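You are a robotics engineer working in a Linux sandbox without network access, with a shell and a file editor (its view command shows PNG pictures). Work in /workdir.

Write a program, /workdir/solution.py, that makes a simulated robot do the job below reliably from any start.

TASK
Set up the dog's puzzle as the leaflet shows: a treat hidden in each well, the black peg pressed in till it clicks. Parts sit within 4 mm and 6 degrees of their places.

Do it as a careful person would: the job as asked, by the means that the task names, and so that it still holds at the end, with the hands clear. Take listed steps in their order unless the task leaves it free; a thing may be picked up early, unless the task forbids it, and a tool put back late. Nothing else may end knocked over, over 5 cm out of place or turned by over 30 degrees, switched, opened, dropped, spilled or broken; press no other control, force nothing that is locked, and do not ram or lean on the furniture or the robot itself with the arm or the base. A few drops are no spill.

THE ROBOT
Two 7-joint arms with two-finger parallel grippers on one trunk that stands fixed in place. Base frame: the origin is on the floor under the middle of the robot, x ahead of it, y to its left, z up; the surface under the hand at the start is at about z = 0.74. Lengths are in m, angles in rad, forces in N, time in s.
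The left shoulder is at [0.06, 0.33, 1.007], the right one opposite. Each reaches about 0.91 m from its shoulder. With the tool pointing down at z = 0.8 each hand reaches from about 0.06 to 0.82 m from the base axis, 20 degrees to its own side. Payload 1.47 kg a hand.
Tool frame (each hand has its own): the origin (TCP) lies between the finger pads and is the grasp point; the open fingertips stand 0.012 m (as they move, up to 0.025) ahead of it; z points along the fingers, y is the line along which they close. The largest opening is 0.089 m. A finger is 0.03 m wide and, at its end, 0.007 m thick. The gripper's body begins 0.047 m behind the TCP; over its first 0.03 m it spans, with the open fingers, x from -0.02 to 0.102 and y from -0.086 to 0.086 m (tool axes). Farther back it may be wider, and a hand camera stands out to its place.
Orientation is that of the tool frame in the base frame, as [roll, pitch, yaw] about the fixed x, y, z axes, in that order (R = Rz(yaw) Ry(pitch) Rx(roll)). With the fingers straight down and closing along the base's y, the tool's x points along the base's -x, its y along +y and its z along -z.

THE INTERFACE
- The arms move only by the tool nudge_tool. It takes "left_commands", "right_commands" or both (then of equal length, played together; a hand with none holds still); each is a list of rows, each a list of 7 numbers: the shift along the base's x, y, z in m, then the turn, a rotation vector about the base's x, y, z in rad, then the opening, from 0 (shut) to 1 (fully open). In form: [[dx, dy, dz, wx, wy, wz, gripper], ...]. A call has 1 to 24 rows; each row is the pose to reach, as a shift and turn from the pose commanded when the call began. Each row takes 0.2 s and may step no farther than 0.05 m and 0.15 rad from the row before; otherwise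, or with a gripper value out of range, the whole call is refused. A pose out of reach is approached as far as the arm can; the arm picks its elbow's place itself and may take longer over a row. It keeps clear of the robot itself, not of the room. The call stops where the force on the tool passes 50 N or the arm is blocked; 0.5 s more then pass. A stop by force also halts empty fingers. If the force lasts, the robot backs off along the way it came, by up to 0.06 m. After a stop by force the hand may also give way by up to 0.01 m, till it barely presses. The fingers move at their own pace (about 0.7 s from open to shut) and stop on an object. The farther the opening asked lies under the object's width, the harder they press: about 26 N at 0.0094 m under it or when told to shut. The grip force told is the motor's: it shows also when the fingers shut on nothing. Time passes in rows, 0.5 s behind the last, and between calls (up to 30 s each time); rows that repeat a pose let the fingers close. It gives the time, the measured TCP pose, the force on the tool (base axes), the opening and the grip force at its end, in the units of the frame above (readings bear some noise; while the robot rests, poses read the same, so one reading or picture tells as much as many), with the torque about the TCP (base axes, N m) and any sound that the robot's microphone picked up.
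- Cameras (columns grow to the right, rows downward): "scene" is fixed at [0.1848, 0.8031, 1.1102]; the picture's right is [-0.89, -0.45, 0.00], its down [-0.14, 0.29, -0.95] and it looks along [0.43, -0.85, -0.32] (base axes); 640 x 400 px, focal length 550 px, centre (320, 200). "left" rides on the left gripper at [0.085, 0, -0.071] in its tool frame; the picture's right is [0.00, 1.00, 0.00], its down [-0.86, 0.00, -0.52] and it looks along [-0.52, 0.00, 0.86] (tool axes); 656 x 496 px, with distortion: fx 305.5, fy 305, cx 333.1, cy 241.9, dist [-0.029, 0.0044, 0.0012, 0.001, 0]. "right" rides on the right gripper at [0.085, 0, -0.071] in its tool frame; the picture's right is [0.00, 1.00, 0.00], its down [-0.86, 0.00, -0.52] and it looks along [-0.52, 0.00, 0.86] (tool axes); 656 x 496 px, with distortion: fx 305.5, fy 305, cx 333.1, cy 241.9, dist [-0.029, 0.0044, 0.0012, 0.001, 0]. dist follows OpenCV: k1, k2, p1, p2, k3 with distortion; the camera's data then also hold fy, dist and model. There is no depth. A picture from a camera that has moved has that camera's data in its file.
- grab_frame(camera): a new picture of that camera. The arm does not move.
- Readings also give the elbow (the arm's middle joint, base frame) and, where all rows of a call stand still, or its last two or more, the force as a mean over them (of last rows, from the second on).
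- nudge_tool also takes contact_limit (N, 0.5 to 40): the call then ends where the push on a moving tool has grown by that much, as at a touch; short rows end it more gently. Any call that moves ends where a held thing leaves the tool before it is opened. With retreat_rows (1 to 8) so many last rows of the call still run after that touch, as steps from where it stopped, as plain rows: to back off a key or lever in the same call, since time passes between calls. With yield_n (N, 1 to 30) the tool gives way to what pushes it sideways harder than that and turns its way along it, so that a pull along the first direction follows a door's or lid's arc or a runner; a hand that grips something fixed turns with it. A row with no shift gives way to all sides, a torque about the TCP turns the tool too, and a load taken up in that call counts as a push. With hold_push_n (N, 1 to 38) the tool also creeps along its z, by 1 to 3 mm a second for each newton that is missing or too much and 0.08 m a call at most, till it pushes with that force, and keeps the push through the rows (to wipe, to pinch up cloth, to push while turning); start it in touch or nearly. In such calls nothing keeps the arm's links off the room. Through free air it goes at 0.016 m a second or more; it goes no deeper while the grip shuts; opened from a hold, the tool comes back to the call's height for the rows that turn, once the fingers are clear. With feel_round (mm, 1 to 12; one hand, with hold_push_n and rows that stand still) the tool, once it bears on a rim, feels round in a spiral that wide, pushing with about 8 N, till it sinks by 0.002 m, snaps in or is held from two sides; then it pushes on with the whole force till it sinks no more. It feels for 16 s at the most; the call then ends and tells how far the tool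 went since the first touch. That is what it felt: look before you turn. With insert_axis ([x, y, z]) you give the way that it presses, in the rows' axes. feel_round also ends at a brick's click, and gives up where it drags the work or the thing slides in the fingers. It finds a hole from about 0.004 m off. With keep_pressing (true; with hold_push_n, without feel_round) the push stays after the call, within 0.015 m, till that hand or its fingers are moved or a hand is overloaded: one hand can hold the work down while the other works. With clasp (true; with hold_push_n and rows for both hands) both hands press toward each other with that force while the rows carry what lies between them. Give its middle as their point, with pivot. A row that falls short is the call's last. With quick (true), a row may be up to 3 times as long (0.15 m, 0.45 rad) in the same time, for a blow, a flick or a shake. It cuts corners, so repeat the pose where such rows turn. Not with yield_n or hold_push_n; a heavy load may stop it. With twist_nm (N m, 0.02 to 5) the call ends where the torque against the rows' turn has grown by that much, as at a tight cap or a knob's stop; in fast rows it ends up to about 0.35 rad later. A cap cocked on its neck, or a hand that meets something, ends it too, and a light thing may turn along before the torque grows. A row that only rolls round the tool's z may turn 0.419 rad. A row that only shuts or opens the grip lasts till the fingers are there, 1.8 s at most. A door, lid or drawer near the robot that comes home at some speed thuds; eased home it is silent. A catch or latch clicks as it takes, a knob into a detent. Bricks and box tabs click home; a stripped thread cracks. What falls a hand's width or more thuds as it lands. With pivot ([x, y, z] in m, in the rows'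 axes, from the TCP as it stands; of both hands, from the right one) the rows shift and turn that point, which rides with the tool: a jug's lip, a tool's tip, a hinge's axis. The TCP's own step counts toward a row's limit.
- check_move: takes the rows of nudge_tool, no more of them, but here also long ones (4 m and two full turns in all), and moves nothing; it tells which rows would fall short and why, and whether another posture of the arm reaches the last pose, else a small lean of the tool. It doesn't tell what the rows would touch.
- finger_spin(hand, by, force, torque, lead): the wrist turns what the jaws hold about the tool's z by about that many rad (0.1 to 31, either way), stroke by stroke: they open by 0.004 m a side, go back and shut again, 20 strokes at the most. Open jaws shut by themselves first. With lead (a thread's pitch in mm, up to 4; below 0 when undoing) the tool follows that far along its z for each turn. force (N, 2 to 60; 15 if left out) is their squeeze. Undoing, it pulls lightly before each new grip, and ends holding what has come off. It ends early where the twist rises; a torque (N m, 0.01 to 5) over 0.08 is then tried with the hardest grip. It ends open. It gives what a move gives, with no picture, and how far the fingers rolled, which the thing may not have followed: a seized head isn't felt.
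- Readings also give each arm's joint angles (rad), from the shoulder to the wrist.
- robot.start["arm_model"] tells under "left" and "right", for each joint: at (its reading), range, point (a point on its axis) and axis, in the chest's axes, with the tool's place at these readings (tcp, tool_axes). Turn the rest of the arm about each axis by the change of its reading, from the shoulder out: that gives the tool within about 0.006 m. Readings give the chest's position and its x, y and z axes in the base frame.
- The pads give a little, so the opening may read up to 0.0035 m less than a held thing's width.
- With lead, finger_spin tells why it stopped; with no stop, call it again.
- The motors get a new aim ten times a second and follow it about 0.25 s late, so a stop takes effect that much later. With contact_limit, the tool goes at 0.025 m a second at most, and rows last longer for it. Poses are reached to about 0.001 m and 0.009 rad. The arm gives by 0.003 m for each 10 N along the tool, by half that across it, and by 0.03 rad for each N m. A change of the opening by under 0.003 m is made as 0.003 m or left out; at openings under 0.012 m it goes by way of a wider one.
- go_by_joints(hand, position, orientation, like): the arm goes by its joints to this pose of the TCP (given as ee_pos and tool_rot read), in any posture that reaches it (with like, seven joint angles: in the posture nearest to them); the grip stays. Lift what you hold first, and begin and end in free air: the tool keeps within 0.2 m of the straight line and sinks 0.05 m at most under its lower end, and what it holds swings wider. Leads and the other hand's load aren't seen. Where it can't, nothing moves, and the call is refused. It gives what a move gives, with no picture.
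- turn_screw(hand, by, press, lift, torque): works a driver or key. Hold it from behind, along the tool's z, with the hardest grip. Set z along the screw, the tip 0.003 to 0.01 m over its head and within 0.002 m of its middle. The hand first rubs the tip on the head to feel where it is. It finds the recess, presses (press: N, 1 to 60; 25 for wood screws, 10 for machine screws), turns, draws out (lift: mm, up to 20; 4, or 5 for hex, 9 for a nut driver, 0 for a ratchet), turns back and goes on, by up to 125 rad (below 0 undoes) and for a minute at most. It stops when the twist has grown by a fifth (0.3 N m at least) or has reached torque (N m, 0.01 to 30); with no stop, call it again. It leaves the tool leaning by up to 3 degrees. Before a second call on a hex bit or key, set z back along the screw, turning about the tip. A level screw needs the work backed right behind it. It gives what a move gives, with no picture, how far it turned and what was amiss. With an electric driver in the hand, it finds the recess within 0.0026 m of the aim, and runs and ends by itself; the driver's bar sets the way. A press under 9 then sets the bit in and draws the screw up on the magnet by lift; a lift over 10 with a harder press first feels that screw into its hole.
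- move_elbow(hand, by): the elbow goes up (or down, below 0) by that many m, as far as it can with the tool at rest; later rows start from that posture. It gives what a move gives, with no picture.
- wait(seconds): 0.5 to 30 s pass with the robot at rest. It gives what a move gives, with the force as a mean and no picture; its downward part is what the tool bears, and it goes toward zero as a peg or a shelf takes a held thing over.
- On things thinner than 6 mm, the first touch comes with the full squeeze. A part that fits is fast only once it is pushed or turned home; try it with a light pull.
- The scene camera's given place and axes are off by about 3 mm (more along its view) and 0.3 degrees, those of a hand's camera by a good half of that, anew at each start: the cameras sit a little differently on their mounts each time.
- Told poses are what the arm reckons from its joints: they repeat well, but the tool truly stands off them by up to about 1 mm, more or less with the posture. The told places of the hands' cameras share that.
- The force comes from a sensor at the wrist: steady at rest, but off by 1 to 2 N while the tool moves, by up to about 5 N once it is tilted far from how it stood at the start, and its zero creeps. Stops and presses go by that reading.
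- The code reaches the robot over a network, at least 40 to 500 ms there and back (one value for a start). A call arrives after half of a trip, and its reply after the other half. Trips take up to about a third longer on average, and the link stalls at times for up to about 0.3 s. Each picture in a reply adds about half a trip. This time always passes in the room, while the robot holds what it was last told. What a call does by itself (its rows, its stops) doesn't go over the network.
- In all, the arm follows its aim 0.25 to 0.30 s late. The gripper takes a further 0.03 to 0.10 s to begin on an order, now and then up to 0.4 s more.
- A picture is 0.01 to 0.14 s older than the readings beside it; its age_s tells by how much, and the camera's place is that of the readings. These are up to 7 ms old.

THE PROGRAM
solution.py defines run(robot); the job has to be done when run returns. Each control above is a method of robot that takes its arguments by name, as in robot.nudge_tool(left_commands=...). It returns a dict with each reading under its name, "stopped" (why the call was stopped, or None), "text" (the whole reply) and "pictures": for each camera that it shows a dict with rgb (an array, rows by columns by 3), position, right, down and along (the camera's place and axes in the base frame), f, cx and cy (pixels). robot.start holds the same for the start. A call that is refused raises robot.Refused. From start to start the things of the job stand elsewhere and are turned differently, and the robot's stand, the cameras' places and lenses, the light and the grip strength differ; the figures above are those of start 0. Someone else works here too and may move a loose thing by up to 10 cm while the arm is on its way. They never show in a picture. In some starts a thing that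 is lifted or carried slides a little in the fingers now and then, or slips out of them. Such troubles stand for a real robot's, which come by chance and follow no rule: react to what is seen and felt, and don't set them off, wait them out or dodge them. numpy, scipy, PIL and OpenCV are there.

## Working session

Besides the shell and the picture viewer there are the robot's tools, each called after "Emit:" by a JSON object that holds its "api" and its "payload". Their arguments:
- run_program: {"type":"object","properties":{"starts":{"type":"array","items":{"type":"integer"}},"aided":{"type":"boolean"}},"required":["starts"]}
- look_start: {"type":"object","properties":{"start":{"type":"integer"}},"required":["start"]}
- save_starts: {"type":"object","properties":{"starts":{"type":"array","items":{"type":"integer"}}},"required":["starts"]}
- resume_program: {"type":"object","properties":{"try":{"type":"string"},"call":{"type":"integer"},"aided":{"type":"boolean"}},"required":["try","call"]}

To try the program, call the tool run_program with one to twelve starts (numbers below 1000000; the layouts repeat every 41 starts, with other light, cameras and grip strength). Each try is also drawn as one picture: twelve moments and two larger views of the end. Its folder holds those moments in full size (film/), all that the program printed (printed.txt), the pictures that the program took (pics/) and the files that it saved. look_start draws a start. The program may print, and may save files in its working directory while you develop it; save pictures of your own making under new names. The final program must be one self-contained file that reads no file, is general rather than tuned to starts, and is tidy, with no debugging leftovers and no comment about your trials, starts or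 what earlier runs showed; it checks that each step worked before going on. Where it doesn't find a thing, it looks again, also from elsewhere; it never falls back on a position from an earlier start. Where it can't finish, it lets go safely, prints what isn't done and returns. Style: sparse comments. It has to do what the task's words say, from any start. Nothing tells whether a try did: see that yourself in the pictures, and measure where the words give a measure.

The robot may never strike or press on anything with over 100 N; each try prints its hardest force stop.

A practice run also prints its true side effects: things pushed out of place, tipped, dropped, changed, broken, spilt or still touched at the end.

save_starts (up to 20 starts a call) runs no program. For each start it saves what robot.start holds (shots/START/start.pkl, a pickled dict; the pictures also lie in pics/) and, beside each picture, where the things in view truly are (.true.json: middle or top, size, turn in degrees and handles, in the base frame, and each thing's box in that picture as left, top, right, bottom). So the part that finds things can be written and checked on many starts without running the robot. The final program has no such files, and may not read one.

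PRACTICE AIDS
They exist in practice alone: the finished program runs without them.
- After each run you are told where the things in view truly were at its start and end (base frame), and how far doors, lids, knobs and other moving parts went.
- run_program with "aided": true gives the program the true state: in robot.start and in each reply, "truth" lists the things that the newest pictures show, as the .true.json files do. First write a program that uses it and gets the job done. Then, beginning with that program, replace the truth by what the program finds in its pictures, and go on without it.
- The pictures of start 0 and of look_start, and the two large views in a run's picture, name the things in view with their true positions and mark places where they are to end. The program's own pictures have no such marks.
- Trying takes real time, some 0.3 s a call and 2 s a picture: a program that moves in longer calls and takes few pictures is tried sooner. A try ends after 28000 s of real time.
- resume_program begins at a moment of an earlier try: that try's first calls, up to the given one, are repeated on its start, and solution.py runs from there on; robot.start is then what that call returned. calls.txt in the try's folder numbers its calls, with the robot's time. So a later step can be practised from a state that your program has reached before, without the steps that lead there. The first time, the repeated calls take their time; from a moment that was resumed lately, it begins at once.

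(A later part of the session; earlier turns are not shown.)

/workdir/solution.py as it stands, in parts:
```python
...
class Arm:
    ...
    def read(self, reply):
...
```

```bash
cd /workdir; cat src/h_job.py src/z_dev.py
```

```text
# ---------------------------------------------------------------- looking round

LOOKOUTS = [(0.45, 0.22), (0.78, 0.22), (0.78, -0.3), (0.45, -0.35), (0.55, -0.05), (0.4, 0.42), (0.6, -0.52)]


class Seeker(Mover):
    def __init__(self, robot):
        super().__init__(robot)
        self.filled = set()
        self.views = [arm.look(robot.start) for arm in self.arms]
        self.leaflet.T = spot_leaflet(self.views)
        self.board.T = max(map(spot_board, self.views), key=lambda pair: pair[0])[1]

    def lookouts(self, first=()):
        for point, distance in [*first, *(((x, y, TABLE_Z), 0.36) for x, y in LOOKOUTS)]:
            try:
                yield self.view_of(self.by_nearness(np.array(point))[0], point, distance)
            except Trouble:
                continue

    def handiest(self, point):
        """The arm that is at work near the point, or else the nearer one."""
        busy = [arm for arm in self.arms if norm(point - arm.pose[:3]) < 0.2 and self.setbacks < 2]
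        return (busy + self.by_nearness(point))[0]

    def survey(self):
        views = list(self.views)
        for arm in self.arms:
            self.park(arm)
        self.find_board()
        for arm in (self.right, self.left):
            self.calibrate(arm)
        for view, arm in zip(views, self.arms):
            view.remount(arm.mount)
            self.note(view)
        for view in self.lookouts():
            views.append(view)
            self.note(view)
            sure = all(thing.score > SURE[thing.kind] + 0.1 for thing in self.parts + [self.block])
            if sure and len(self.treats) >= len(WELLS):
                break
        T = spot_leaflet(views)
        if T is not None:
            self.leaflet.T = fit(self.leaflet, T, views, (0.02, 0.02, 0, 0, 0, 0.05))[0]
        self.dish = [treat.centre for treat in self.treats]

    def find_board(self):
        if not any(map(self.seek_board, self.lookouts([] if self.board.T is None else [(self.board.centre, 0.33)]))):
            raise Trouble("the board was not found")

    def calibrate(self, arm):
        views = [self.view_of(arm, self.board.centre, 0.24, turn, slant)
                 for turn, slant in ((-1.5, 0), (0, 0.6), (0, 0), (1.5, 0))]
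        mount, match = calibrate(self.board, views)
        if match < 0.55:
            raise Trouble("the board could not be measured")
        arm.mount = mount
        self.check_board(views[2])

    def locate(self, thing):
        """Finds a thing that has been moved or has fallen, however it lies."""
        first = [] if thing.T is None else [(np.r_[thing.centre[:2], TABLE_Z + 0.02], d) for d in (0.24, 0.36)]
        self.riding.pop(thing, None)
        thing.T = None
        for view in self.lookouts(first):
            others = self.solids(self.board) + self.lookalikes(thing)
            poses = [T for _, T in spot(thing, view, others, Heights([self.board]))[:3]]
            if thing.kind == "lid" and self.lid_shows(view, thing):
                poses.insert(0, self.board.T @ LID_HOMES[thing.colour])
            if any(self.examine(thing, T) for T in poses):
                return
        raise Trouble("the %s was not found" % thing.name)

    def examine(self, thing, T):
        """Measures a thing in any pose from two sides; tells whether it is there."""
        middle = apply(T, thing.middle)
        arm = self.handiest(middle)
        views = [self.view_of(arm, middle, 0.2, turn, 0.65) for turn in (-1.3, 1.3)]
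        return self.measure(thing, T, views)

    def check_well(self, colour):
        point = self.point(WELLS[colour], FLOOR)
        view = self.view_of(self.handiest(point), point, 0.17)
        self.check_board(view)
        if self.holds_treat(view, colour):
            self.filled.add(colour)
        return colour in self.filled

    def unaccounted(self):
        return len(self.treats) + len(self.filled) < len(WELLS)

    def empty_wells(self, p, within):
        away = {c: norm(self.point(at, FLOOR)[:2] - p[:2]) for c, at in WELLS.items() if c not in self.filled}
        return [colour for colour in sorted(away, key=away.get) if away[colour] < within]

    def count_treats(self):
        """Looks for the treats that are not accounted for: in the wells, on the board and on the table."""
        lost = [treat for treat in self.treats if treat.missing]
        for treat in lost:
            self.treats.remove(treat)
            self.riding.pop(treat, None)
        for treat in lost:
            for colour in self.empty_wells(treat.centre, 0.15):
                if self.unaccounted():
                    self.check_well(colour)
        if not self.unaccounted():
            return
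        spots = [np.r_[treat.centre[:2], TABLE_Z + 0.03] for treat in lost]
        spots += [self.point((x, 20), FLOOR) for x in (-75, 75)]
        for view in self.lookouts([(point, 0.24) for point in spots]):
            self.note(view)
            if self.unaccounted() and view.T[2, 3] < TABLE_Z + 0.3:
                self.note_strays(view)
            if not self.unaccounted():
                return
        for colour in self.empty_wells(self.board.centre, 0.2):
            self.check_well(colour)
        for treat in lost:
            if self.unaccounted():      # let go right over a well and seen nowhere else
                self.filled.update(self.empty_wells(treat.centre, 0.012))


# ---------------------------------------------------------------- taking and setting down

# How far over its place, in mm, a thing is just clear of the board.
CLEAR = {"treat": 9, "slider": 13, "lid": 11, "peg": 13}


def holds(arm, thing):
    return arm.opening > max(arm.width + 0.0018, (GRIPS[thing.kind][1] - 7) * MM)


class Handler(Seeker):
    def take(self, arm, thing, path, grasp):
        """Closes the fingers on the thing."""
        _, width, opening, _ = np.array(GRIPS[thing.kind]) * MM
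        self.park(arm.other)
        arm.width = opening
        arm.move(path, 0.04)
        view = self.look(arm)
        if not self.sight(thing, view):
            raise Trouble("the %s is not where it was" % thing.name)
        self.note(view, thing)
        poses = grasps(thing, self.heights(thing), grasp[3])
        poses[:, 3] = grasp[3] + wrap(poses[:, 3] - grasp[3])
        change = norm((poses - grasp) / (0.02, 0.02, 0.02, 0.5, 0.12, 0.1))
        if not len(poses) or change.min() > 1:
            raise Trouble("the %s has shifted" % thing.name)
        grasp = poses[change.argmin()]
        arm.move([raised(grasp, 0.045), raised(grasp, 0.022)], 0.015)
        arm.follow([grasp], 0.004, contact_limit=4)
        thing.missing = True
        if norm(arm.pose[:3] - grasp[:3]) > 0.003:
            raise Trouble("the fingers did not get down to the %s" % thing.name)
        arm.grip(GENTLE if thing.kind == "treat" else 0)
        if not holds(arm, thing) or arm.opening > width + (0.008 if thing.kind == "treat" else 0.0025):
            raise Trouble("the fingers did not close on the %s" % thing.name)
        held = inverse(arm.tool) @ thing.T
        if thing.kind == "treat":
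            held = held @ frame(w=UP * wrap(np.arctan2(-held[1, 0], held[1, 1]), PI / 2))
        arm.load, arm.held, thing.missing = thing, frame((0, -grip_point(thing, held)[1], 0)) @ held, False
        self.riding.pop(thing, None)

    def carry(self, arm, path, step=0.03, **options):
        """Moves with a load; tells whether the tool got to the end."""
        arrived = arm.follow(path, step, **options)
        thing = arm.load
        thing.T = arm.tool @ arm.held
        if not arrived:
            arm.grip(arm.width)
        if not holds(arm, thing):
            arm.load, thing.missing = None, True
            raise Trouble("the %s slipped out of the fingers" % thing.name)
        return arrived

    def release(self, arm):
        thing, arm.load = arm.load, None
        self.record(thing, arm.tool @ arm.held)
        arm.grip(arm.opening + 0.007)
        arm.rise(0.06)

    def hover(self, arm, places):
        """Carries the load over the handiest of the places and measures both; returns the place and the tool's goal."""
        thing = arm.load
        for _ in range(2):
            ways = self.deliveries(arm, thing, places, arm.pose[None], arm.q[None], [arm.held], self.heights(thing))
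            if not ways:
                raise Trouble("there is no way to bring the %s" % thing.name)
            _, _, place, path = ways[0]
            if not self.carry(arm, [*path[:20], raised(path[-1], (CLEAR[thing.kind] + 22) * MM)]):
                raise Trouble("the %s hand was held up" % arm.side)
            view = self.look(arm)
            self.sight_load(arm, view)
            if not place.board or self.track_board(view):
                return place, place.tools(thing, arm.held, path[-1][3])
            self.carry(arm, [raised(arm.pose, 0.16)])
            if not self.seek_board(self.look(arm)):
                break
        raise Trouble("the board is not where it was")

    def set_down(self, arm, places):
        thing = arm.load
        place, goal = self.hover(arm, places)
        clear = CLEAR[thing.kind] * MM if place.board else 0.008
        for attempt in range(3):
            self.carry(arm, [raised(goal, arm.pose[2] - goal[2]), raised(goal, clear)], 0.01)
            self.carry(arm, [raised(goal, 0 if place.board else -0.001)], 0.002, contact_limit=4)
            tight = thing.kind in ("peg", "lid") or (thing.kind == "slider" and attempt)
            if place.board and tight and arm.pose[2] - goal[2] > 0.003:
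                arm.push(8, 3, feel_round=4)
                self.carry(arm, [raised(arm.pose, max(goal[2] - arm.pose[2], 0))], 0.003)
            if arm.pose[2] - goal[2] < (0.003 if place.board else 0.007):
                return self.release(arm)
            self.carry(arm, [raised(arm.pose, goal[2] + clear + 0.02 - arm.pose[2])], 0.005)
            view = self.look(arm)
            self.sight_load(arm, view)
            if place.board:
                self.check_board(view)
            goal = place.tools(thing, arm.held, goal[3])
        raise Trouble("the %s would not go down" % thing.name)

    def bring(self, thing, place):
        """Brings a thing to a place, by way of the table where one grasp won't do; returns the arm."""
        for _ in range(3):
            if thing.T is None or thing.missing:
                self.locate(thing)
            places = [place]
            cost, arm, path, grasp = self.plan(thing, places)
            if cost > 6:
                stages = self.stages(thing, place)
                staged = self.plan(thing, stages) if stages and min(s.cost for s in stages) < cost - 1 else (np.inf,)
                if np.isfinite(staged[0]):
                    places, (cost, arm, path, grasp) = stages, staged
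            if arm is None:
                break
            self.take(arm, thing, path, grasp)
            if not self.carry(arm, [raised(arm.pose, 0.03)], 0.005, contact_limit=8):
                self.release(arm)
                break
            if thing.kind == "peg":
                self.sight_load(arm, self.look(arm))
            self.set_down(arm, places)
            if places[0] is place:
                return arm
            thing.missing = lean(thing.T) > 0.1 and thing.kind != "peg"
        thing.missing = True
        raise Trouble("there is no way to bring the %s" % thing.name)

    def back_off(self):
        """Sets down what is held and lifts the hands clear."""
        for arm in self.arms:
            thing = arm.load
            if thing:
                turns = [leaning(k * PI / 4, PEG_LEAN) for k in range(8)] if thing.kind == "peg" else [np.eye(4)]
                try:
                    self.set_down(arm, [Place(frame(at) @ T) for at in self.free_spots(thing, arm) for T in turns])
                except Trouble:
                    if arm.load:
                        arm.follow([raised(arm.pose, TABLE_Z - arm.pose[2])], 0.003, contact_limit=4)
                        self.release(arm)
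                thing.missing = True
            if arm.pose[2] < TABLE_Z + 0.11:
                if arm.width < arm.opening - 0.003:
                    arm.grip(arm.opening + 0.008)
                arm.rise(TABLE_Z + 0.12 - arm.pose[2])


# ---------------------------------------------------------------- the leaflet's steps

class Job(Handler):
    def __init__(self, robot):
        super().__init__(robot)
        self.locked, self.covered = False, set()

    def fill(self, wells):
        """Drops a treat into one of the wells, the farthest first so that none is carried over a full one."""
        self.count_treats()
        empty = [colour for colour in wells if colour not in self.filled]
        if not empty:
            return
        if not self.treats:
            raise Trouble("there is no treat left")
        treat = min(self.treats, key=lambda treat: (treat not in self.riding, norm(treat.centre - self.board.centre)))
        if treat not in self.riding and all(norm(treat.centre - p) > 0.006 for p in self.dish):
            treat.missing = not self.examine(treat, treat.T)
            if treat.missing:
                raise Trouble("a treat is not where it was")
        colour = max(empty, key=lambda colour: norm(self.point(WELLS[colour], FLOOR) - treat.centre))
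        self.bring(treat, Place(TREAT_DROPS[colour], self.board, PI / 2))
        treat.missing = True
        if not self.check_well(colour):
            raise Trouble("no treat shows in the %s well" % colour)
        self.treats.remove(treat)
        self.riding.pop(treat)

    def entered(self, slider):
        return not slider.missing and slider in self.riding and in_channel(self.riding[slider])

    def slide(self, slider):
        home = SLIDER_HOMES[slider.colour]
        for _ in range(5):
            if slider.T is None or slider.missing:
                self.locate(slider)
            if not self.entered(slider):
                self.bring(slider, Place(on_board(BAY, FLOOR), self.board, PI))
            elif abs(self.offset(slider, home)[0]) > 0.002:
                self.shift(slider, home)
            else:
                return
        raise Trouble("the %s is not in its place" % slider.name)

    def shift(self, slider, home):
        """Moves a slider along the channel by its knob."""
        heights, way = self.heights(slider), -self.offset(slider, home)[0] * self.board.T[:3, 0]
        for arm in sorted(self.arms, key=lambda arm: arm is not self.handiest(slider.centre)):
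            poses, cost, paths, _ = self.approaches(arm, slider, heights, way)
            if np.isfinite(cost).any():
                break
        else:
            raise Trouble("there is no way to shift the %s" % slider.name)
        self.take(arm, slider, paths[cost.argmin()], poses[cost.argmin()])
        slider.T = arm.tool @ arm.held
        way = np.r_[self.board.T[:2, :2] @ -self.offset(slider, home)[:2], 0.0005, 0, 0, 0]
        for part in line(arm.pose, arm.pose + way, 3)[0]:
            if not self.carry(arm, [part], 0.005, contact_limit=6):
                break
        self.release(arm)
        view = self.view_of(arm, slider.centre, 0.16)
        self.check_board(view)
        if not self.sight(slider, view):
            raise Trouble("the %s does not show in the channel" % slider.name)

    def peg_in_hole(self):
        """Looks straight down for the peg's round head over the hole."""
        point = self.point(PEG_HOLE, PEG_LOOSE + PEG_LENGTH)
        view = self.view_of(self.handiest(point), point, 0.15)
        self.check_board(view)
        loose = self.board.T @ on_board(PEG_HOLE, PEG_LOOSE)
        score, T = best_fit(self.peg, [loose], [view], LEVEL, (10, 6, 4, 3), self.in_front(self.peg, view, loose))
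        if score < 0.55 or norm(T[:2, 3] - loose[:2, 3]) > 0.004:
            return False
        self.record(self.peg, loose)
        return True

    def lock(self):
        near = self.peg.T is not None and norm(self.peg.centre[:2] - self.point(PEG_HOLE, 0)[:2]) < 0.04
        if not (near and self.peg_in_hole()):
            self.peg.missing |= near
            self.bring(self.peg, Place(PEG_DROP, self.board))
            if not self.peg_in_hole():
                raise Trouble("the peg is not in its hole")
        self.press(self.handiest(self.peg.centre))

    def press(self, arm):
        """Presses the peg home with the shut fingers."""
        ends = np.array([(0, 0, 0, yaw, tilt, 0) for yaw in np.arange(12) * PI / 6 for tilt in TILTS[:5]])
        tip = np.c_[-0.013 * (ends[:, 4] > 0), 0 * ends[:, 4], 0 * ends[:, 4] + fingertip(0)]
        top = self.point(PEG_HOLE, PEG_LOOSE + PEG_LENGTH)
        ends[:, :3] = top + 0.018 * UP - (tool_axes(ends) @ tip[..., None])[..., 0]
        arm.width = 0
        self.go(arm, ends, 6 * ends[:, 4])
        arm.follow([raised(arm.pose, -0.031)], 0.003, contact_limit=3)

        def standing():
            """How far the peg, felt by the fingers, stands above its home."""
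            return apply(arm.tool, finger_points(0)[0])[:, 2].min() - top[2] + (PEG_LOOSE - PEG_HOME) * MM

        if standing() > (FLOOR - PEG_HOME - 3) * MM:
            self.peg.T = None
            raise Trouble("the peg stands beside its hole")
        heard = False
        for force in (14, 26, 34, 38):
            if standing() > 0.003:
                heard |= arm.push(force, 8, yield_n=2)
        if standing() > 0.003:
            arm.follow([raised(arm.pose, -0.014)], 0.001, yield_n=2)
        left = standing()
        arm.rise(0.06)
        if not (abs(left) < 0.0025 or (heard and abs(left) < 0.004)):
            raise Trouble("the peg did not click in")
        self.record(self.peg, self.board.T @ on_board(PEG_HOLE, PEG_HOME))
        self.locked = True

    def cover(self, lid):
        view = self.look(self.bring(lid, Place(LID_HOMES[lid.colour], self.board)))
        self.check_board(view)
        self.record(lid, self.board.T @ LID_HOMES[lid.colour])
        if not self.lid_shows(view, lid):
            lid.missing = True
            raise Trouble("the %s does not sit in its ring" % lid.name)
        self.covered.add(lid)

    def inspect(self):
        """Looks the board over once more and marks the parts that are not in their places."""
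        for x in (-70, 70):
            point = self.point((x, 0), FLOOR)
            view = self.view_of(self.handiest(point), point, 0.2)
            self.check_board(view)
            for part in [*self.sliders.values(), *self.lids.values()]:
                if (self.riding[part][0, 3] < -0.03) != (x < 0):
                    continue
                if part.kind == "slider":
                    self.sight(part, view)
                elif not self.lid_shows(view, part):
                    part.missing = True
                    self.covered.remove(part)

    def insist(self, step, *args):
        for self.setbacks in range(8):
            try:
                if self.board.missing:
                    self.find_board()
                return step(*args)
            except (Trouble, self.robot.Refused) as trouble:
                print("Trying again:", trouble)
                self.back_off()
        raise Trouble("too many setbacks")

    def undone(self):
        """The steps still to do, in the leaflet's order."""
        steps = []
        if not self.filled >= set(CHANNEL_WELLS):
            steps.append(("treats in the channel", self.fill, CHANNEL_WELLS))
        for slider in self.sliders.values():
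            if not self.entered(slider) or abs(self.offset(slider, SLIDER_HOMES[slider.colour])[0]) > 0.003:
                steps.append((slider.name, self.slide, slider))
        if not self.locked:
            steps.append(("peg", self.lock))
        if not self.filled >= set(ROUND_WELLS):
            steps.append(("treats in the ringed wells", self.fill, ROUND_WELLS))
        for lid in self.lids.values():
            if lid not in self.covered:
                steps.append((lid.name, self.cover, lid))
        return steps

    def work(self):
        self.insist(self.survey)
        for _ in range(24):
            if not self.undone():
                self.insist(self.inspect)
            if not self.undone():
                return
            self.insist(*self.undone()[0][1:])


def run(robot):
    job = Job(robot)
    try:
        job.work()
    except (Trouble, robot.Refused) as trouble:
        print("Stopped:", trouble)
    for arm in job.arms:
        try:
            job.back_off()
            job.park(arm)
        except (Trouble, robot.Refused) as trouble:
            print("The %s hand stays where it is:" % arm.side, trouble)
    left = [step[0] for step in job.undone()]
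    print("Not done: " + ", ".join(left) if left else "The puzzle is set up.")


# ======== dev tail
import time as _time, sys as _sys, pickle as _pickle
np.set_printoptions(precision=2, suppress=True, linewidth=220)
_looks = []
_log = open('log.txt', 'w')
import builtins as _b
def _p(*a): _b.print(*a, file=_log, flush=True)
def print(*a): _p(*a); _b.print('#%d' % _spy.n, *a)
_DROP = ({'treat': .2, 'slider': .25, 'lid': .3, 'peg': .4}, 4, (.15, .95))
class _Spy:
    def __init__(s, r):
        s.r, s.start, s.Refused, s.n, s.truth, s.t, s.k = r, r.start, r.Refused, 0, r.start.get('truth'), 0, 0
        s.drops, s.rng = 0, np.random.default_rng(int(r.start['pictures']['scene']['rgb'].sum()))
    def __getattr__(s, name):
        def call(**k):
            f = _sys._getframe(1); chain = []
            while f and len(chain) < 2:
                n = f.f_code.co_name
                if not n.startswith(('<', '_')) and n not in ('nudge', 'follow', 'move', 'look', 'carry', 'go', 'lookouts', 'push'): chain.append(n)
                f = f.f_back
            s.n += 1; chain = '<'.join(chain)
            key = [a for a in k if a.endswith('commands')]
            arm = key and _job and getattr(_job, key[0].split('_')[0])
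            if _DROP and arm and arm.load and chain.startswith('hover<set_down') and len(k[key[0]]) > 5 and _spy.drops < _DROP[1] and s.rng.random() < _DROP[0].get(arm.load.kind, 0):
                rows = k[key[0]]; cut = int(len(rows) * s.rng.uniform(*_DROP[2])); rows = [list(r) for r in rows[:cut + 2]]; s.drops += 1
                for r in rows[cut:]: r[6] = (arm.opening + 0.02) / arm.widest
                s.r.nudge_tool(**{key[0]: rows}); s.r.nudge_tool(**{key[0]: [[0, 0, 0, 0, 0, 0, rows[-1][6]]] * 2}); s.n += 2
                o = s.r.nudge_tool(**{key[0]: [[0] * 6 + [arm.width / arm.widest]] * 2}); o['stopped'] = 'DEV DROP ' + arm.load.name
            else: o = getattr(s.r, name)(**k)
            if o.get('truth'): s.truth = o['truth']
            side = k.get('hand') or k.get('camera') or ('left' if 'left_commands' in k else 'right')
            opts = {a: b for a, b in k.items() if not a.endswith('commands') and a not in ('position', 'orientation', 'like')}
            if name == 'grab_frame': s.k += 1; s.chain = chain; _p('#%d LOOK %d %s %s' % (s.n, s.k, side, chain))
            else:
                extra = {a: b for a, b in o.items() if not a.startswith(('left', 'right', 'chest', 'stopped in')) and a not in ('text', 'pictures', 'time', 'truth') and b}
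                if 'stopped' in extra: extra['stopped'] = extra['stopped'].split('; the commanded')[0]
                _p('#%d t%.0f %s %s' % (s.n, o['time'], side[0], chain), opts or '', np.array(o[side + '_ee_pos']) * 1000, 'F', o[side + '_force'], 'op %.1f/%.0f' % (o[side + '_opening'] * 1000, o[side + '_grip_force']), extra or '', np.array(o[side + '_joint angles']) if name != 'nudge_tool' or extra or abs(o[side + '_joint angles'][2]) > .45 else '')
            return o
        return call
_NAMES = {'board': 'puzzle board', 'treat': 'dog treat', 'peg': 'locking peg'}
def _cmp(thing, T=None):
    T = thing.T if T is None else T
    if T is None: return 'None'
    c = apply(T, thing.middle)
    out = '%s %s yaw %.1f lean %.1f' % (thing.name, c * 1000, np.degrees(heading(T[:3, 0])), np.degrees(lean(T)))
    ts = [t for t in (_spy.truth or []) if t['name'] == _NAMES.get(thing.name, thing.name)]
    if ts:
        t = min(ts, key=lambda t: norm(c - t['centre']))
        out += ' | err %s yaw %s tilt %s' % ((c - t['centre']) * 1000, t['yaw'], t['tilt'])
    return out
def _after(name, show):
    f = getattr(Job, name)
    def _g(self, *a, **k):
        global _job; _job = self
        try: r = f(self, *a, **k)
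        except Trouble: _p('   ', name, 'FAILED', _last, _best); raise
        text = show(self, r, *a)
        if text: _p('   ', name, text)
        return r
    setattr(Job, name, _g)
_fit, _best_fit, _look, _last, _best, _job = fit, best_fit, Arm.look, '', '', None
def fit(thing, *a, **k):
    global _last
    r = _fit(thing, *a, **k); _last = '(%.2f %d)' % r[1:]; return r
def best_fit(*a, **k):
    global _best
    r = _best_fit(*a, **k); _best = '[%.2f]' % r[0]; return r
def _l(arm, reply=None):
    v = _look(arm, reply)
    if reply is None:
        _looks.append(dict(side=arm.side, tool=arm.tool, opening=arm.opening, mount=arm.mount, grey=arm.grey, truth=_spy.truth, chain=_spy.chain, n=_spy.n,
                           things=[(t.name, t.T) for t in _job.things()] if _job else [], load=arm.load and arm.load.name, held=arm.held))
    return v
Arm.look = _l
_after('sight', lambda J, r, thing, *a: '%s %s %s' % (r, _best, _cmp(thing)))
_after('holds_treat', lambda J, r, v, c: '%s %s %s' % (r, c, _sq))
_after('note_strays', lambda J, r, v: '%s %s' % (_sq, [_cmp(t) for t in J.treats if t in J.riding]))
_after('count_treats', lambda J, r: '%s %d' % (sorted(J.filled), len(J.treats)))
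_squares, _support, _sq, _sup = squares, support, '', ''
def squares(*a):
    global _sq
    r = _squares(*a); _sq = '<%.2f>' % r[0].max(); return r
def support(*a):
    global _sup
    r = _support(*a); _sup = '{%.2f}' % r; return r
_after('sight_load', lambda J, r, arm, view: '%s grip %s axis %s %s' % (_last, grip_point(arm.load, arm.held) * 1000, arm.held[:3, 2], _cmp(arm.load)))
_after('track_board', lambda J, r, *a: '%s %s %s' % (_last, _sup, _cmp(J.board)))
_after('examine', lambda J, r, thing, T: '%s %s %s' % (r, _best, _cmp(thing)))
_after('lid_shows', lambda J, r, v, lid: '%s %s' % (r, _cmp(lid)))
_after('peg_in_hole', lambda J, r: '%s %s %s' % (r, _best, _cmp(J.peg)))
_after('calibrate', lambda J, r, arm: str(arm.mount * 1000))
_after('park', lambda J, r, arm: '')
_after('survey', lambda J, r: '\n      '.join(['%.2f ' % t.score + _cmp(t) for t in J.things()]))
_after('plan', lambda J, r, thing, places, arms=None: '' if arms else '%s %s cost %.2f %s' % (r[1] and r[1].side, thing.name, r[0], r[3]))
_after('stages', lambda J, r, *a: str(np.sort([s.cost for s in r])[:12]))
_run = run
def run(robot):
    global _spy
    _spy = _Spy(robot); t0 = _time.time()
    try: _run(_spy)
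    finally:
        _pickle.dump(_looks, open('looks.pkl', 'wb'))
        print('real %.0f cpu %.0f' % (_time.time() - t0, _time.process_time()))
```

```bash
cd /workdir; cat tools/build.sh; cat old/src4/[a-y]_*.py > solution.py; python -c "import ast;ast.parse(open('solution.py').read())"; wc solution.py; cat tools/ed.py tools/runs.py tools/show.py tools/vis.py tools/lg.sh
```

```text
#!/bin/bash
cd /workdir
if [ "$1" = final ]; then cat src/[a-y]_*.py > solution.py; else cat src/[a-z]_*.py > solution.py; fi
python -m py_compile solution.py && wc -l solution.py; rm -rf __pycache__
 1667  9720 80327 solution.py
def sub(path, old, new, count=1):
    path='/workdir/src/'+path
    s=open(path).read(); assert old in s, (path, old[:60]); open(path,'w').write(s.replace(old,new,count))
from vis import *
import pickle
class Run:
    def __init__(s,name):
        s.dir='/workdir/runs/'+name; s.L=pickle.load(open(s.dir+'/looks.pkl','rb'))
        s.files=[f[:-4] for f in sorted(glob.glob(s.dir+'/pics/*.png'),key=lambda f:int(os.path.basename(f).split('_')[0])) if '/000_' not in f]
    def __getitem__(s,k): return s.L[k-1]
    def view(s,k,mount=None):
        l=s[k]; return View(cam.load(s.files[k-1]),l['tool'],l['opening'],l['mount'] if mount is None else mount,l['grey'])
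    def thing(s,k,name):
        kind={'board':'board','peg':'peg','treat':'treat','peg block':'block'}.get(name,name.split()[-1])
        t=Thing(name,kind,{'board':'timber','peg':'black','treat':'brown','block':'brown'}.get(kind,name.split()[0])); t.T=dict(s[k]['things'])[name]; return t
    def truth(s,k,name):
        name={'board':'puzzle board','treat':'dog treat','peg':'locking peg'}.get(name,name)
        return [t for t in s[k]['truth'] if t['name']==name]
def label(im,t):
    cv2.putText(im,str(t),(4,16),0,.55,(0,0,0),3); cv2.putText(im,str(t),(4,16),0,.55,(255,255,255),1); return im
def scene(R,k):
    S=Scene(); d=R[k]['things']
    for t in [S.board,S.leaflet,S.block,*S.parts]: t.T=dict(d).get(t.name)
    for t in S.parts:
        if t.T is not None: S.record(t,t.T)
    return S
def vw(R,k,S):
    v=R.view(k); v.wood=v.mask(S.board.solid()); return v
def err(R,k,t):
    u=R.truth(k,t.name)
    if t.T is None or not u: return None
    u=min(u,key=lambda u:norm(t.centre-u['centre']))
    return '%s lean %.1f true %s'%((t.centre-u['centre'])*1000, np.degrees(lean(t.T)), u['tilt'])
from runs import *
cols=int(sys.argv[1]); zoom=float(sys.argv[2]); size=int(sys.argv[3]); ims=[]
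for a in sys.argv[4:]:
    if '_' in a: R=Run(a); continue
    v=R.view(int(a)); ims.append(label(draw(v,[],((333,275 if zoom>1 else 248),248/zoom),size,False),R.dir[-10:]+' '+a))
sheet(ims,cols)
import sys,json,glob,os
sys.path.insert(0,'/workdir/tools')
import cam
exec(compile(''.join(open(f).read() for f in sorted(glob.glob('/workdir/src/[a-y]_*.py'))),'/workdir/solution.py','exec'))
NOM=np.eye(4); NOM[:3,:3]=np.array([[0,1,0],[-.856,0,-.517],[-.517,0,.856]]).T; NOM[:3,3]=[0.0847,0,-0.0702]
def view(path,opening=.0888,grey=None,mount=np.zeros(6)):
    p=cam.load(path); T=frame(p['position']); T[:3,:3]=np.array([p['right'],p['down'],p['along']]).T
    return View(p,T@inverse(NOM),opening,mount,grey)
def draw(v,items=(),crop=None,size=400,hand=True):
    im=np.clip(v.rgb[:,:,::-1]*125,0,255).astype(np.uint8); M=np.array([[1.,0,0],[0,1,0]])
    if crop is not None:
        c,h=crop; s=size/(2*h); M=np.array([[s,0,size/2-s*c[0]],[0,s,size/2-s*c[1]]]); im=cv2.warpAffine(im,M,(size,size),flags=cv2.INTER_CUBIC)
    im=np.ascontiguousarray(im)
    if hand:
        for k in cv2.findContours(v.hand.astype(np.uint8),cv2.RETR_LIST,1)[0]: cv2.polylines(im,[(k[:,0]*M[0,0]+M[:,2]).astype(np.int32)],True,(0,160,255),1)
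    for th,T in items:
        for c,sd,ps in th.outlines:
            P,n=v.outline([apply(T,p) for p in ps],.0007)
            for u in v.project(P)*M[0,0]+M[:,2]:
                if 0<=u[0]<im.shape[1]-1 and 0<=u[1]<im.shape[0]-1: im[int(u[1]+.5),int(u[0]+.5)]=(255,255,255)
    return im
def sheet(ims,cols,name='a'):
    ims=list(ims); ims+=[ims[0]*0]*(-len(ims)%cols)
    cv2.imwrite(f'/workdir/view/{name}.png',np.vstack([np.hstack(ims[i:i+cols]) for i in range(0,len(ims),cols)]))
np.set_printoptions(precision=2,suppress=True,linewidth=200)
#!/bin/bash
# lg.sh run from to
awk -v a=$2 -v b=$3 '/^#/{n=substr($1,2)+0} n>=a&&n<=b' /workdir/runs/$1/log.txt | grep -v "track_board\|swing_to\| park<" | sed -e "s/{'contact_limit': \([0-9]*\)}/c\1/" -e 's/  */ /g' -e 's/stopped in row [0-9]* ([a-z]* hand): //' | cut -c1-${4:-175}
```

Emit:
{"api": "run_program", "payload": {"starts": [2]}}

```text
start 2: the program ran to its end; ended at 494 s after 268 calls; force stops 0; side effects: none; picture: runs/016_start2/film.png
truly, at the start (base frame, m): puzzle board middle [0.553, -0.085, 0.763], turned -91.0 degrees; dog treat middle [0.698, 0.291, 0.752], turned -90.0 degrees; dog treat middle [0.71, 0.247, 0.752], turned -83.0 degrees; dog treat middle [0.721, 0.204, 0.752], turned -76.0 degrees; dog treat middle [0.743, 0.302, 0.752], turned -69.0 degrees; dog treat middle [0.754, 0.259, 0.752], turned -62.0 degrees; dog treat middle [0.766, 0.215, 0.752], turned -55.0 degrees; blue lid middle [0.594, 0.157, 0.759], turned 113.0 degrees; red lid middle [0.43, 0.359, 0.759], turned -169.0 degrees; yellow lid middle [0.447, 0.181, 0.759], turned -119.0 degrees; orange slider middle [0.829, -0.395, 0.757], turned -39.0 degrees; purple slider middle [0.436, -0.405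, 0.757], turned -59.0 degrees; green slider middle [0.714, -0.194, 0.757], turned -159.0 degrees; locking peg middle [0.567, -0.348, 0.75], turned 2.0 degrees
truly, at the end (base frame, m): puzzle board middle [0.552, -0.085, 0.763], turned -91.0 degrees; blue lid middle [0.501, -0.178, 0.784], turned 83.0 degrees; red lid middle [0.503, 0.011, 0.784], turned 163.0 degrees; yellow lid middle [0.503, -0.083, 0.784], turned -133.0 degrees; orange slider middle [0.598, -0.025, 0.789], turned 89.0 degrees; purple slider middle [0.598, -0.077, 0.789], turned -91.0 degrees; green slider middle [0.599, 0.025, 0.789], turned -91.0 degrees; locking peg middle [0.597, -0.113, 0.773], turned -87.0 degrees
The puzzle is set up.
```

View /workdir/runs/016_start2/film.png

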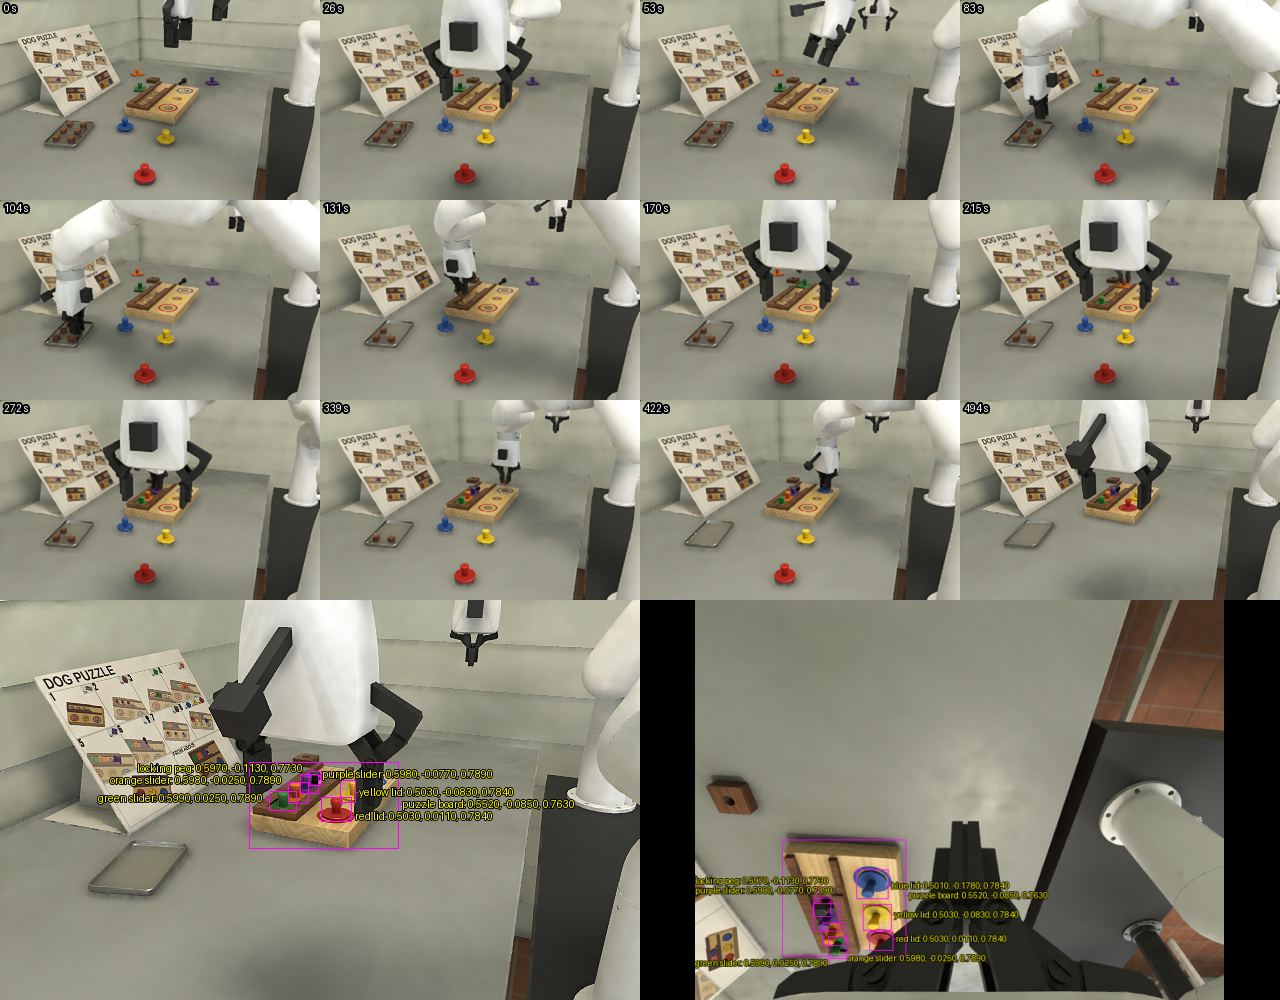

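```bash
cd /workdir; diff old/src4/b_vision.py src/b_vision.py; cat tools/sim.py | head -80; cat tools/t17.py; cat tools/pv.py
```

```text
19,20c19,20
<         self.hand = self.mask([apply(tool, piece) for piece in finger_pieces(opening)], 4)
<         self.hand[-int(0.1 * self.size[0]):] = True
---
>         self.hidden = self.mask([apply(tool, piece) for piece in finger_pieces(opening)], 4)
>         self.hidden[-int(0.1 * self.size[0]):] = True
29a30,35
>     def without(self, pieces, grow=3):
>         """The same picture with the pieces blanked out."""
>         view = copy.copy(self)
>         view.hidden = self.hidden | self.mask(pieces, grow)
>         return view
> 
33c39
<         uv = uv[(abs(P[:, 0] - 0.53) < 0.3) & (abs(P[:, 1]) < 0.53) & ~self.hand[uv[:, 1], uv[:, 0]]]
---
>         uv = uv[(abs(P[:, 0] - 0.53) < 0.3) & (abs(P[:, 1]) < 0.53) & ~self.hidden[uv[:, 1], uv[:, 0]]]
71,72c77,80
<                 self.maps[name] = np.where(self.wood, ramp(-s * v / (v + 0.1), -0.18, 0.12),
<                                            ramp(-v, -0.55, 0.6) * ramp(-s * v, -0.14, 0.08))
---
>                 span = int(0.035 * self.K[0, 0] / (self.T[2, 3] - TABLE_Z)) | 1
>                 around = cv2.morphologyEx(v, cv2.MORPH_CLOSE, np.ones((span, span))) + 0.01
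>                 self.maps[name] = (ramp(-s * v / (v + 0.1), -0.18, 0.12)
>                                    * np.where(self.wood, 1, ramp(-v / around, -0.62, 0.36)))
88,89c96,97
<     def free(self, uv, hidden=None):
<         u, v = np.round(uv).astype(int).T
---
>     def free(self, uv):
>         u, v = np.moveaxis(np.round(uv).astype(int), -1, 0)
91c99
<         ok[ok] = ~(self.hand if hidden is None else hidden)[v[ok], u[ok]]
---
>         ok[ok] = ~self.hidden[v[ok], u[ok]]
118c126
<     def edges(self, thing, T, reach, hidden):
---
>     def edges(self, thing, T, reach):
126c134
<             keep = self.free(uv, hidden)
---
>             keep = self.free(uv)
136,139c144,147
<                 bare = self.free(uv, self.wood)
<                 slope[bare] = np.maximum(change[bare].mean(-1), 0)
<                 drop[bare] = np.minimum(3 * slope[bare], 1) * ramp(inside[bare, :-6], 0.2, 0.4)
<             drop = drop * self.free(line[:, 3:-3].reshape(-1, 2), hidden).reshape(drop.shape)
---
>                 bare = self.sample(self.wood, uv) < 0.5
>                 slope[bare] = np.maximum(change[bare].mean(-1), 0) / (rgb[bare, 3:-3].mean(-1) + 0.1)
>                 drop[bare] = np.minimum(2.5 * slope[bare], 1) * ramp(inside[bare, :-6], 0.2, 0.4)
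>             drop *= self.free(line[:, 3:-3])
170c178
< def fit(thing, T, views, spread=FLAT, reaches=(10, 6, 4, 3), others=(), about=None):
---
> def fit(thing, T, views, spread=FLAT, reaches=(10, 6, 4, 3), about=None):
174d181
<     hidden = [view.hand | view.mask(others, 3) for view in views]
184c191
<         edges = [view.edges(thing, pose(x), reach, mask) for view, mask in zip(views, hidden)]
---
>         edges = [view.edges(thing, pose(x), reach) for view in views]
"""Kinematic dry run of the whole job with perfect perception."""
import os; os.environ['OMP_NUM_THREADS']=os.environ['OPENBLAS_NUM_THREADS']='1'
import vis
from vis import *
from plantest import world, truth, warp
import pickle,time,io,contextlib
cv2.setNumThreads(1)
class Stub:
    def __init__(s,arm): s.T=arm.tool@NOM; s.tool=arm.tool; s.told=s.T
    def remount(s,m): pass
class Bot:
    Refused=RuntimeError
    def __init__(s,st): s.start=st; s.state={k:v for k,v in st.items() if k.startswith(('left','right'))}; s.n=0; s.bad=[]; s.t=0
    def put(s,a,q,T):
        s.state[a.side+'_joint angles']=q.tolist(); s.state[a.side+'_ee_pos']=T[:3,3].tolist(); s.state[a.side+'_tool_rot']=Rotation.from_matrix(T[:3,:3]).as_euler('xyz').tolist()
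    def nudge_tool(s,**k):
        side='left' if 'left_commands' in k else 'right'; a=getattr(s.job,side); q=a.q[None]; s.n+=1; stopped=None
        for r in k[side+'_commands']:
            T=frame(a.aim[:3,3]+r[:3]); T[:3,:3]=frame(w=r[3:6])[:3,:3]@a.aim[:3,:3]; s.t+=.2
            pose=np.r_[T[:3,3],heading(T[:3,1])+PI/2,np.arctan2(T[2,0],-T[2,2]),-np.arcsin(T[2,1])]
            q=a.solve(q,pose[None],3)
            if (q[0]<a.range[:,0]).any() or (q[0]>a.range[:,1]).any() or norm(a.kinematics(q)[0][0]-T[:3,3])>.004:
                s.bad.append((s.n,side,q[0].round(2))); q=np.clip(q,*a.range.T)
        s.put(a,q[0],T); w=r[6]*a.widest; s.t+=1
        was=s.state[side+'_opening']
        near=[t for t in s.job.things() if t.kind in GRIPS and norm(grip_point(t)-T[:3,3])<.03]
        if a.load: w=max(w,was)
        elif near and was>.025: w=max(w,GRIPS[near[0].kind][1]*MM)
        s.state[side+'_opening']=w
        return dict(s.state,stopped=stopped,heard='snap')
    def go_by_joints(s,hand,position,orientation,like):
        a=getattr(s.job,hand); T=frame(position); T[:3,:3]=Rotation.from_euler('xyz',orientation).as_matrix()
        pose=np.r_[T[:3,3],heading(T[:3,1])+PI/2,np.arctan2(T[2,0],-T[2,2]),-np.arcsin(T[2,1])]
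        s.put(a,a.solve(np.array(like)[None],pose[None],8)[0],T); s.t+=2; return dict(s.state,stopped=None)
def scatter(J,rng):
    J.board.T=frame((rng.uniform(.44,.63),rng.uniform(-.18,.03),.74),UP*rng.uniform(-PI,PI))
    J.leaflet.T=frame((rng.uniform(.83,.88),rng.uniform(-.1,0),.74))
    J.block.T=frame((.707,-.323,.74)); taken=[(J.block.T[:2,3],.036)]
    def free(p,r):
        b=abs(apply(inverse(J.board.T),np.r_[p,.74])[:2])-(.15,.095)
        return norm(np.maximum(b,0))>r+.02 and all(norm(p-c)>r+s+.015 for c,s in taken) and not (p[0]>J.leaflet.T[0,3]-r-.03 and abs(p[1]-J.leaflet.T[1,3])<.21+r+.02)
    def draw(lo,hi,r):
        while True:
            p=rng.uniform(lo,hi)
            if free(p,r): taken.append((p,r)); return p
    D=frame((*draw((.62,.15),(.74,.31),.08),.744),UP*rng.uniform(-2,-1.3))
    for t,(x,y) in zip(J.treats,[(x,y) for x in (-.045,0,.045) for y in (-.023,.023)]): t.T=D@frame((x,y,0),UP*rng.uniform(-.4,.4))
    for t in J.lids.values(): t.T=frame((*draw((.40,.05),(.93,.5),.028),.74))
    for t in J.sliders.values(): t.T=frame((*draw((.38,-.5),(.87,-.08),.038),.74),UP*rng.uniform(-PI,PI))
    J.peg.T=frame((*draw((.42,-.5),(.81,0),.03),.74))@resting(J.peg,leaning(rng.uniform(-PI,PI),PEG_LEAN))
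class Dry(Job):
    def look(s,arm): return Stub(arm)
    def track_board(s,v): return True
    seek_board=track_board
    def note(s,v,but=None): pass
    def sight(s,t,v,spread=None):
        s.record(t,t.T)
        if t not in s.asked and t not in s.riding and s.rng.random()<s.chance: s.asked.add(t); t.missing=True; return False
        return True
    def sight_load(s,a,v): pass
    def holds_treat(s,v,c): return any(norm(t.centre[:2]-s.point(WELLS[c],0)[:2])<.01 for t in s.treats)
    def lid_shows(s,v,l): return norm((s.true if l.T is None else l.T)[:2,3]-s.point(ROUND_WELLS[l.colour],0)[:2])<.01
    def count_treats(s):
        for t in s.treats: t.missing=False
    def locate(s,t):
        s.true=t.T; Seeker.locate(s,t)
    def measure(s,t,T,views): s.record(t,T); return True
    def peg_in_hole(s):
        p=s.point(PEG_HOLE,PEG_LOOSE+PEG_LENGTH); s.view_of(s.handiest(p),p,.15); return norm(s.peg.centre[:2]-p[:2])<.01
    def plan(s,t,places,arms=None):
        r=Mover.plan(s,t,places,arms)
        if not arms: s.notes.append(t.kind[0]+('%s%.1f'%(r[1].side[0].upper(),r[0]) if r[1] else 'XX'))
        return r
def dry(seed,chance=0.3):
    s=seed%20; W=world(s); bot=Bot(W.robot.start); J=Dry(bot); bot.job=J; J.rng=np.random.default_rng(seed); J.asked=set(); J.chance=chance; J.notes=[]
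    for a,b in zip([J.board,J.leaflet,J.block,*J.parts],[W.board,W.leaflet,W.block,*W.parts]): a.T=b.T; a.score=1
    J.treats=W.treats
    if seed>=20 or any(t.T is None for t in J.parts) or len(J.treats)!=6:
        J.treats=[new_treat() for _ in range(6)]; scatter(J,J.rng)
    J.views=[Stub(a) for a in J.arms]
from pv import *
import vis
D=load(); rng=np.random.default_rng(0); res=[]
for i,k,v,S,T in D:
    v.maps={}; peg=S.peg; c=apply(T,peg.middle); d=norm(c-v.T[:3,3]); table=c[2]<.76
    if not table: continue
    T0=frame(c)@frame(np.r_[rng.normal(0,.0015,2),0],UP*rng.normal(0,.05))@frame(-c)@T; peg.T=T0
    oth=S.in_front(peg,v,T0)
    F,share,_=fit(peg,T0,[v],FLAT,(12,8,5,3,3),oth); ov=overlap(peg,F,v,oth)
    fs=0
    for j in range(3):
        a=rng.uniform(0,6.3); T1=frame(rng.uniform(.03,.06)*np.array([np.cos(a),np.sin(a),0]))@T0
        if S.over_board(T1[:3,3]): continue
        s,F1=best_fit(peg,[T1],[v],FLAT,(12,8,5,3,3),S.in_front(peg,v,T1))
        if norm(apply(F1,peg.middle)-c)>.01: fs=max(fs,s)
    res.append((i,k,d,share,ov,share*ov,norm((apply(F,peg.middle)-c)[:2])*1000,np.degrees(abs(wrap(heading(F[:3,2])-heading(T[:3,2])))),fs))
r=np.array(res); near=r[:,2]<.22
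for nm,m in (('near',near),('far',~near)):
    print(nm,m.sum())
    for j,n in ((3,'share'),(4,'overlap'),(5,'score'),(6,'err'),(7,'ang'),(8,'false')): print('  ',n,np.percentile(r[m,j],[0,5,25,50,75,95,100]))
print(r[np.argsort(r[:,5])[:7]])
from runs import *
def load():
    out=[]
    for i,k,d,th,T in pickle.load(open('/tmp/pegviews.pkl','rb')):
        v=View.__new__(View); v.__dict__=d; S=Scene()
        for t in [S.board,S.leaflet,S.block,*S.parts]: t.T=dict(th).get(t.name)
        for t in S.parts:
            if t.T is not None: S.record(t,t.T)
        out.append((i,k,v,S,T))
    return out
```

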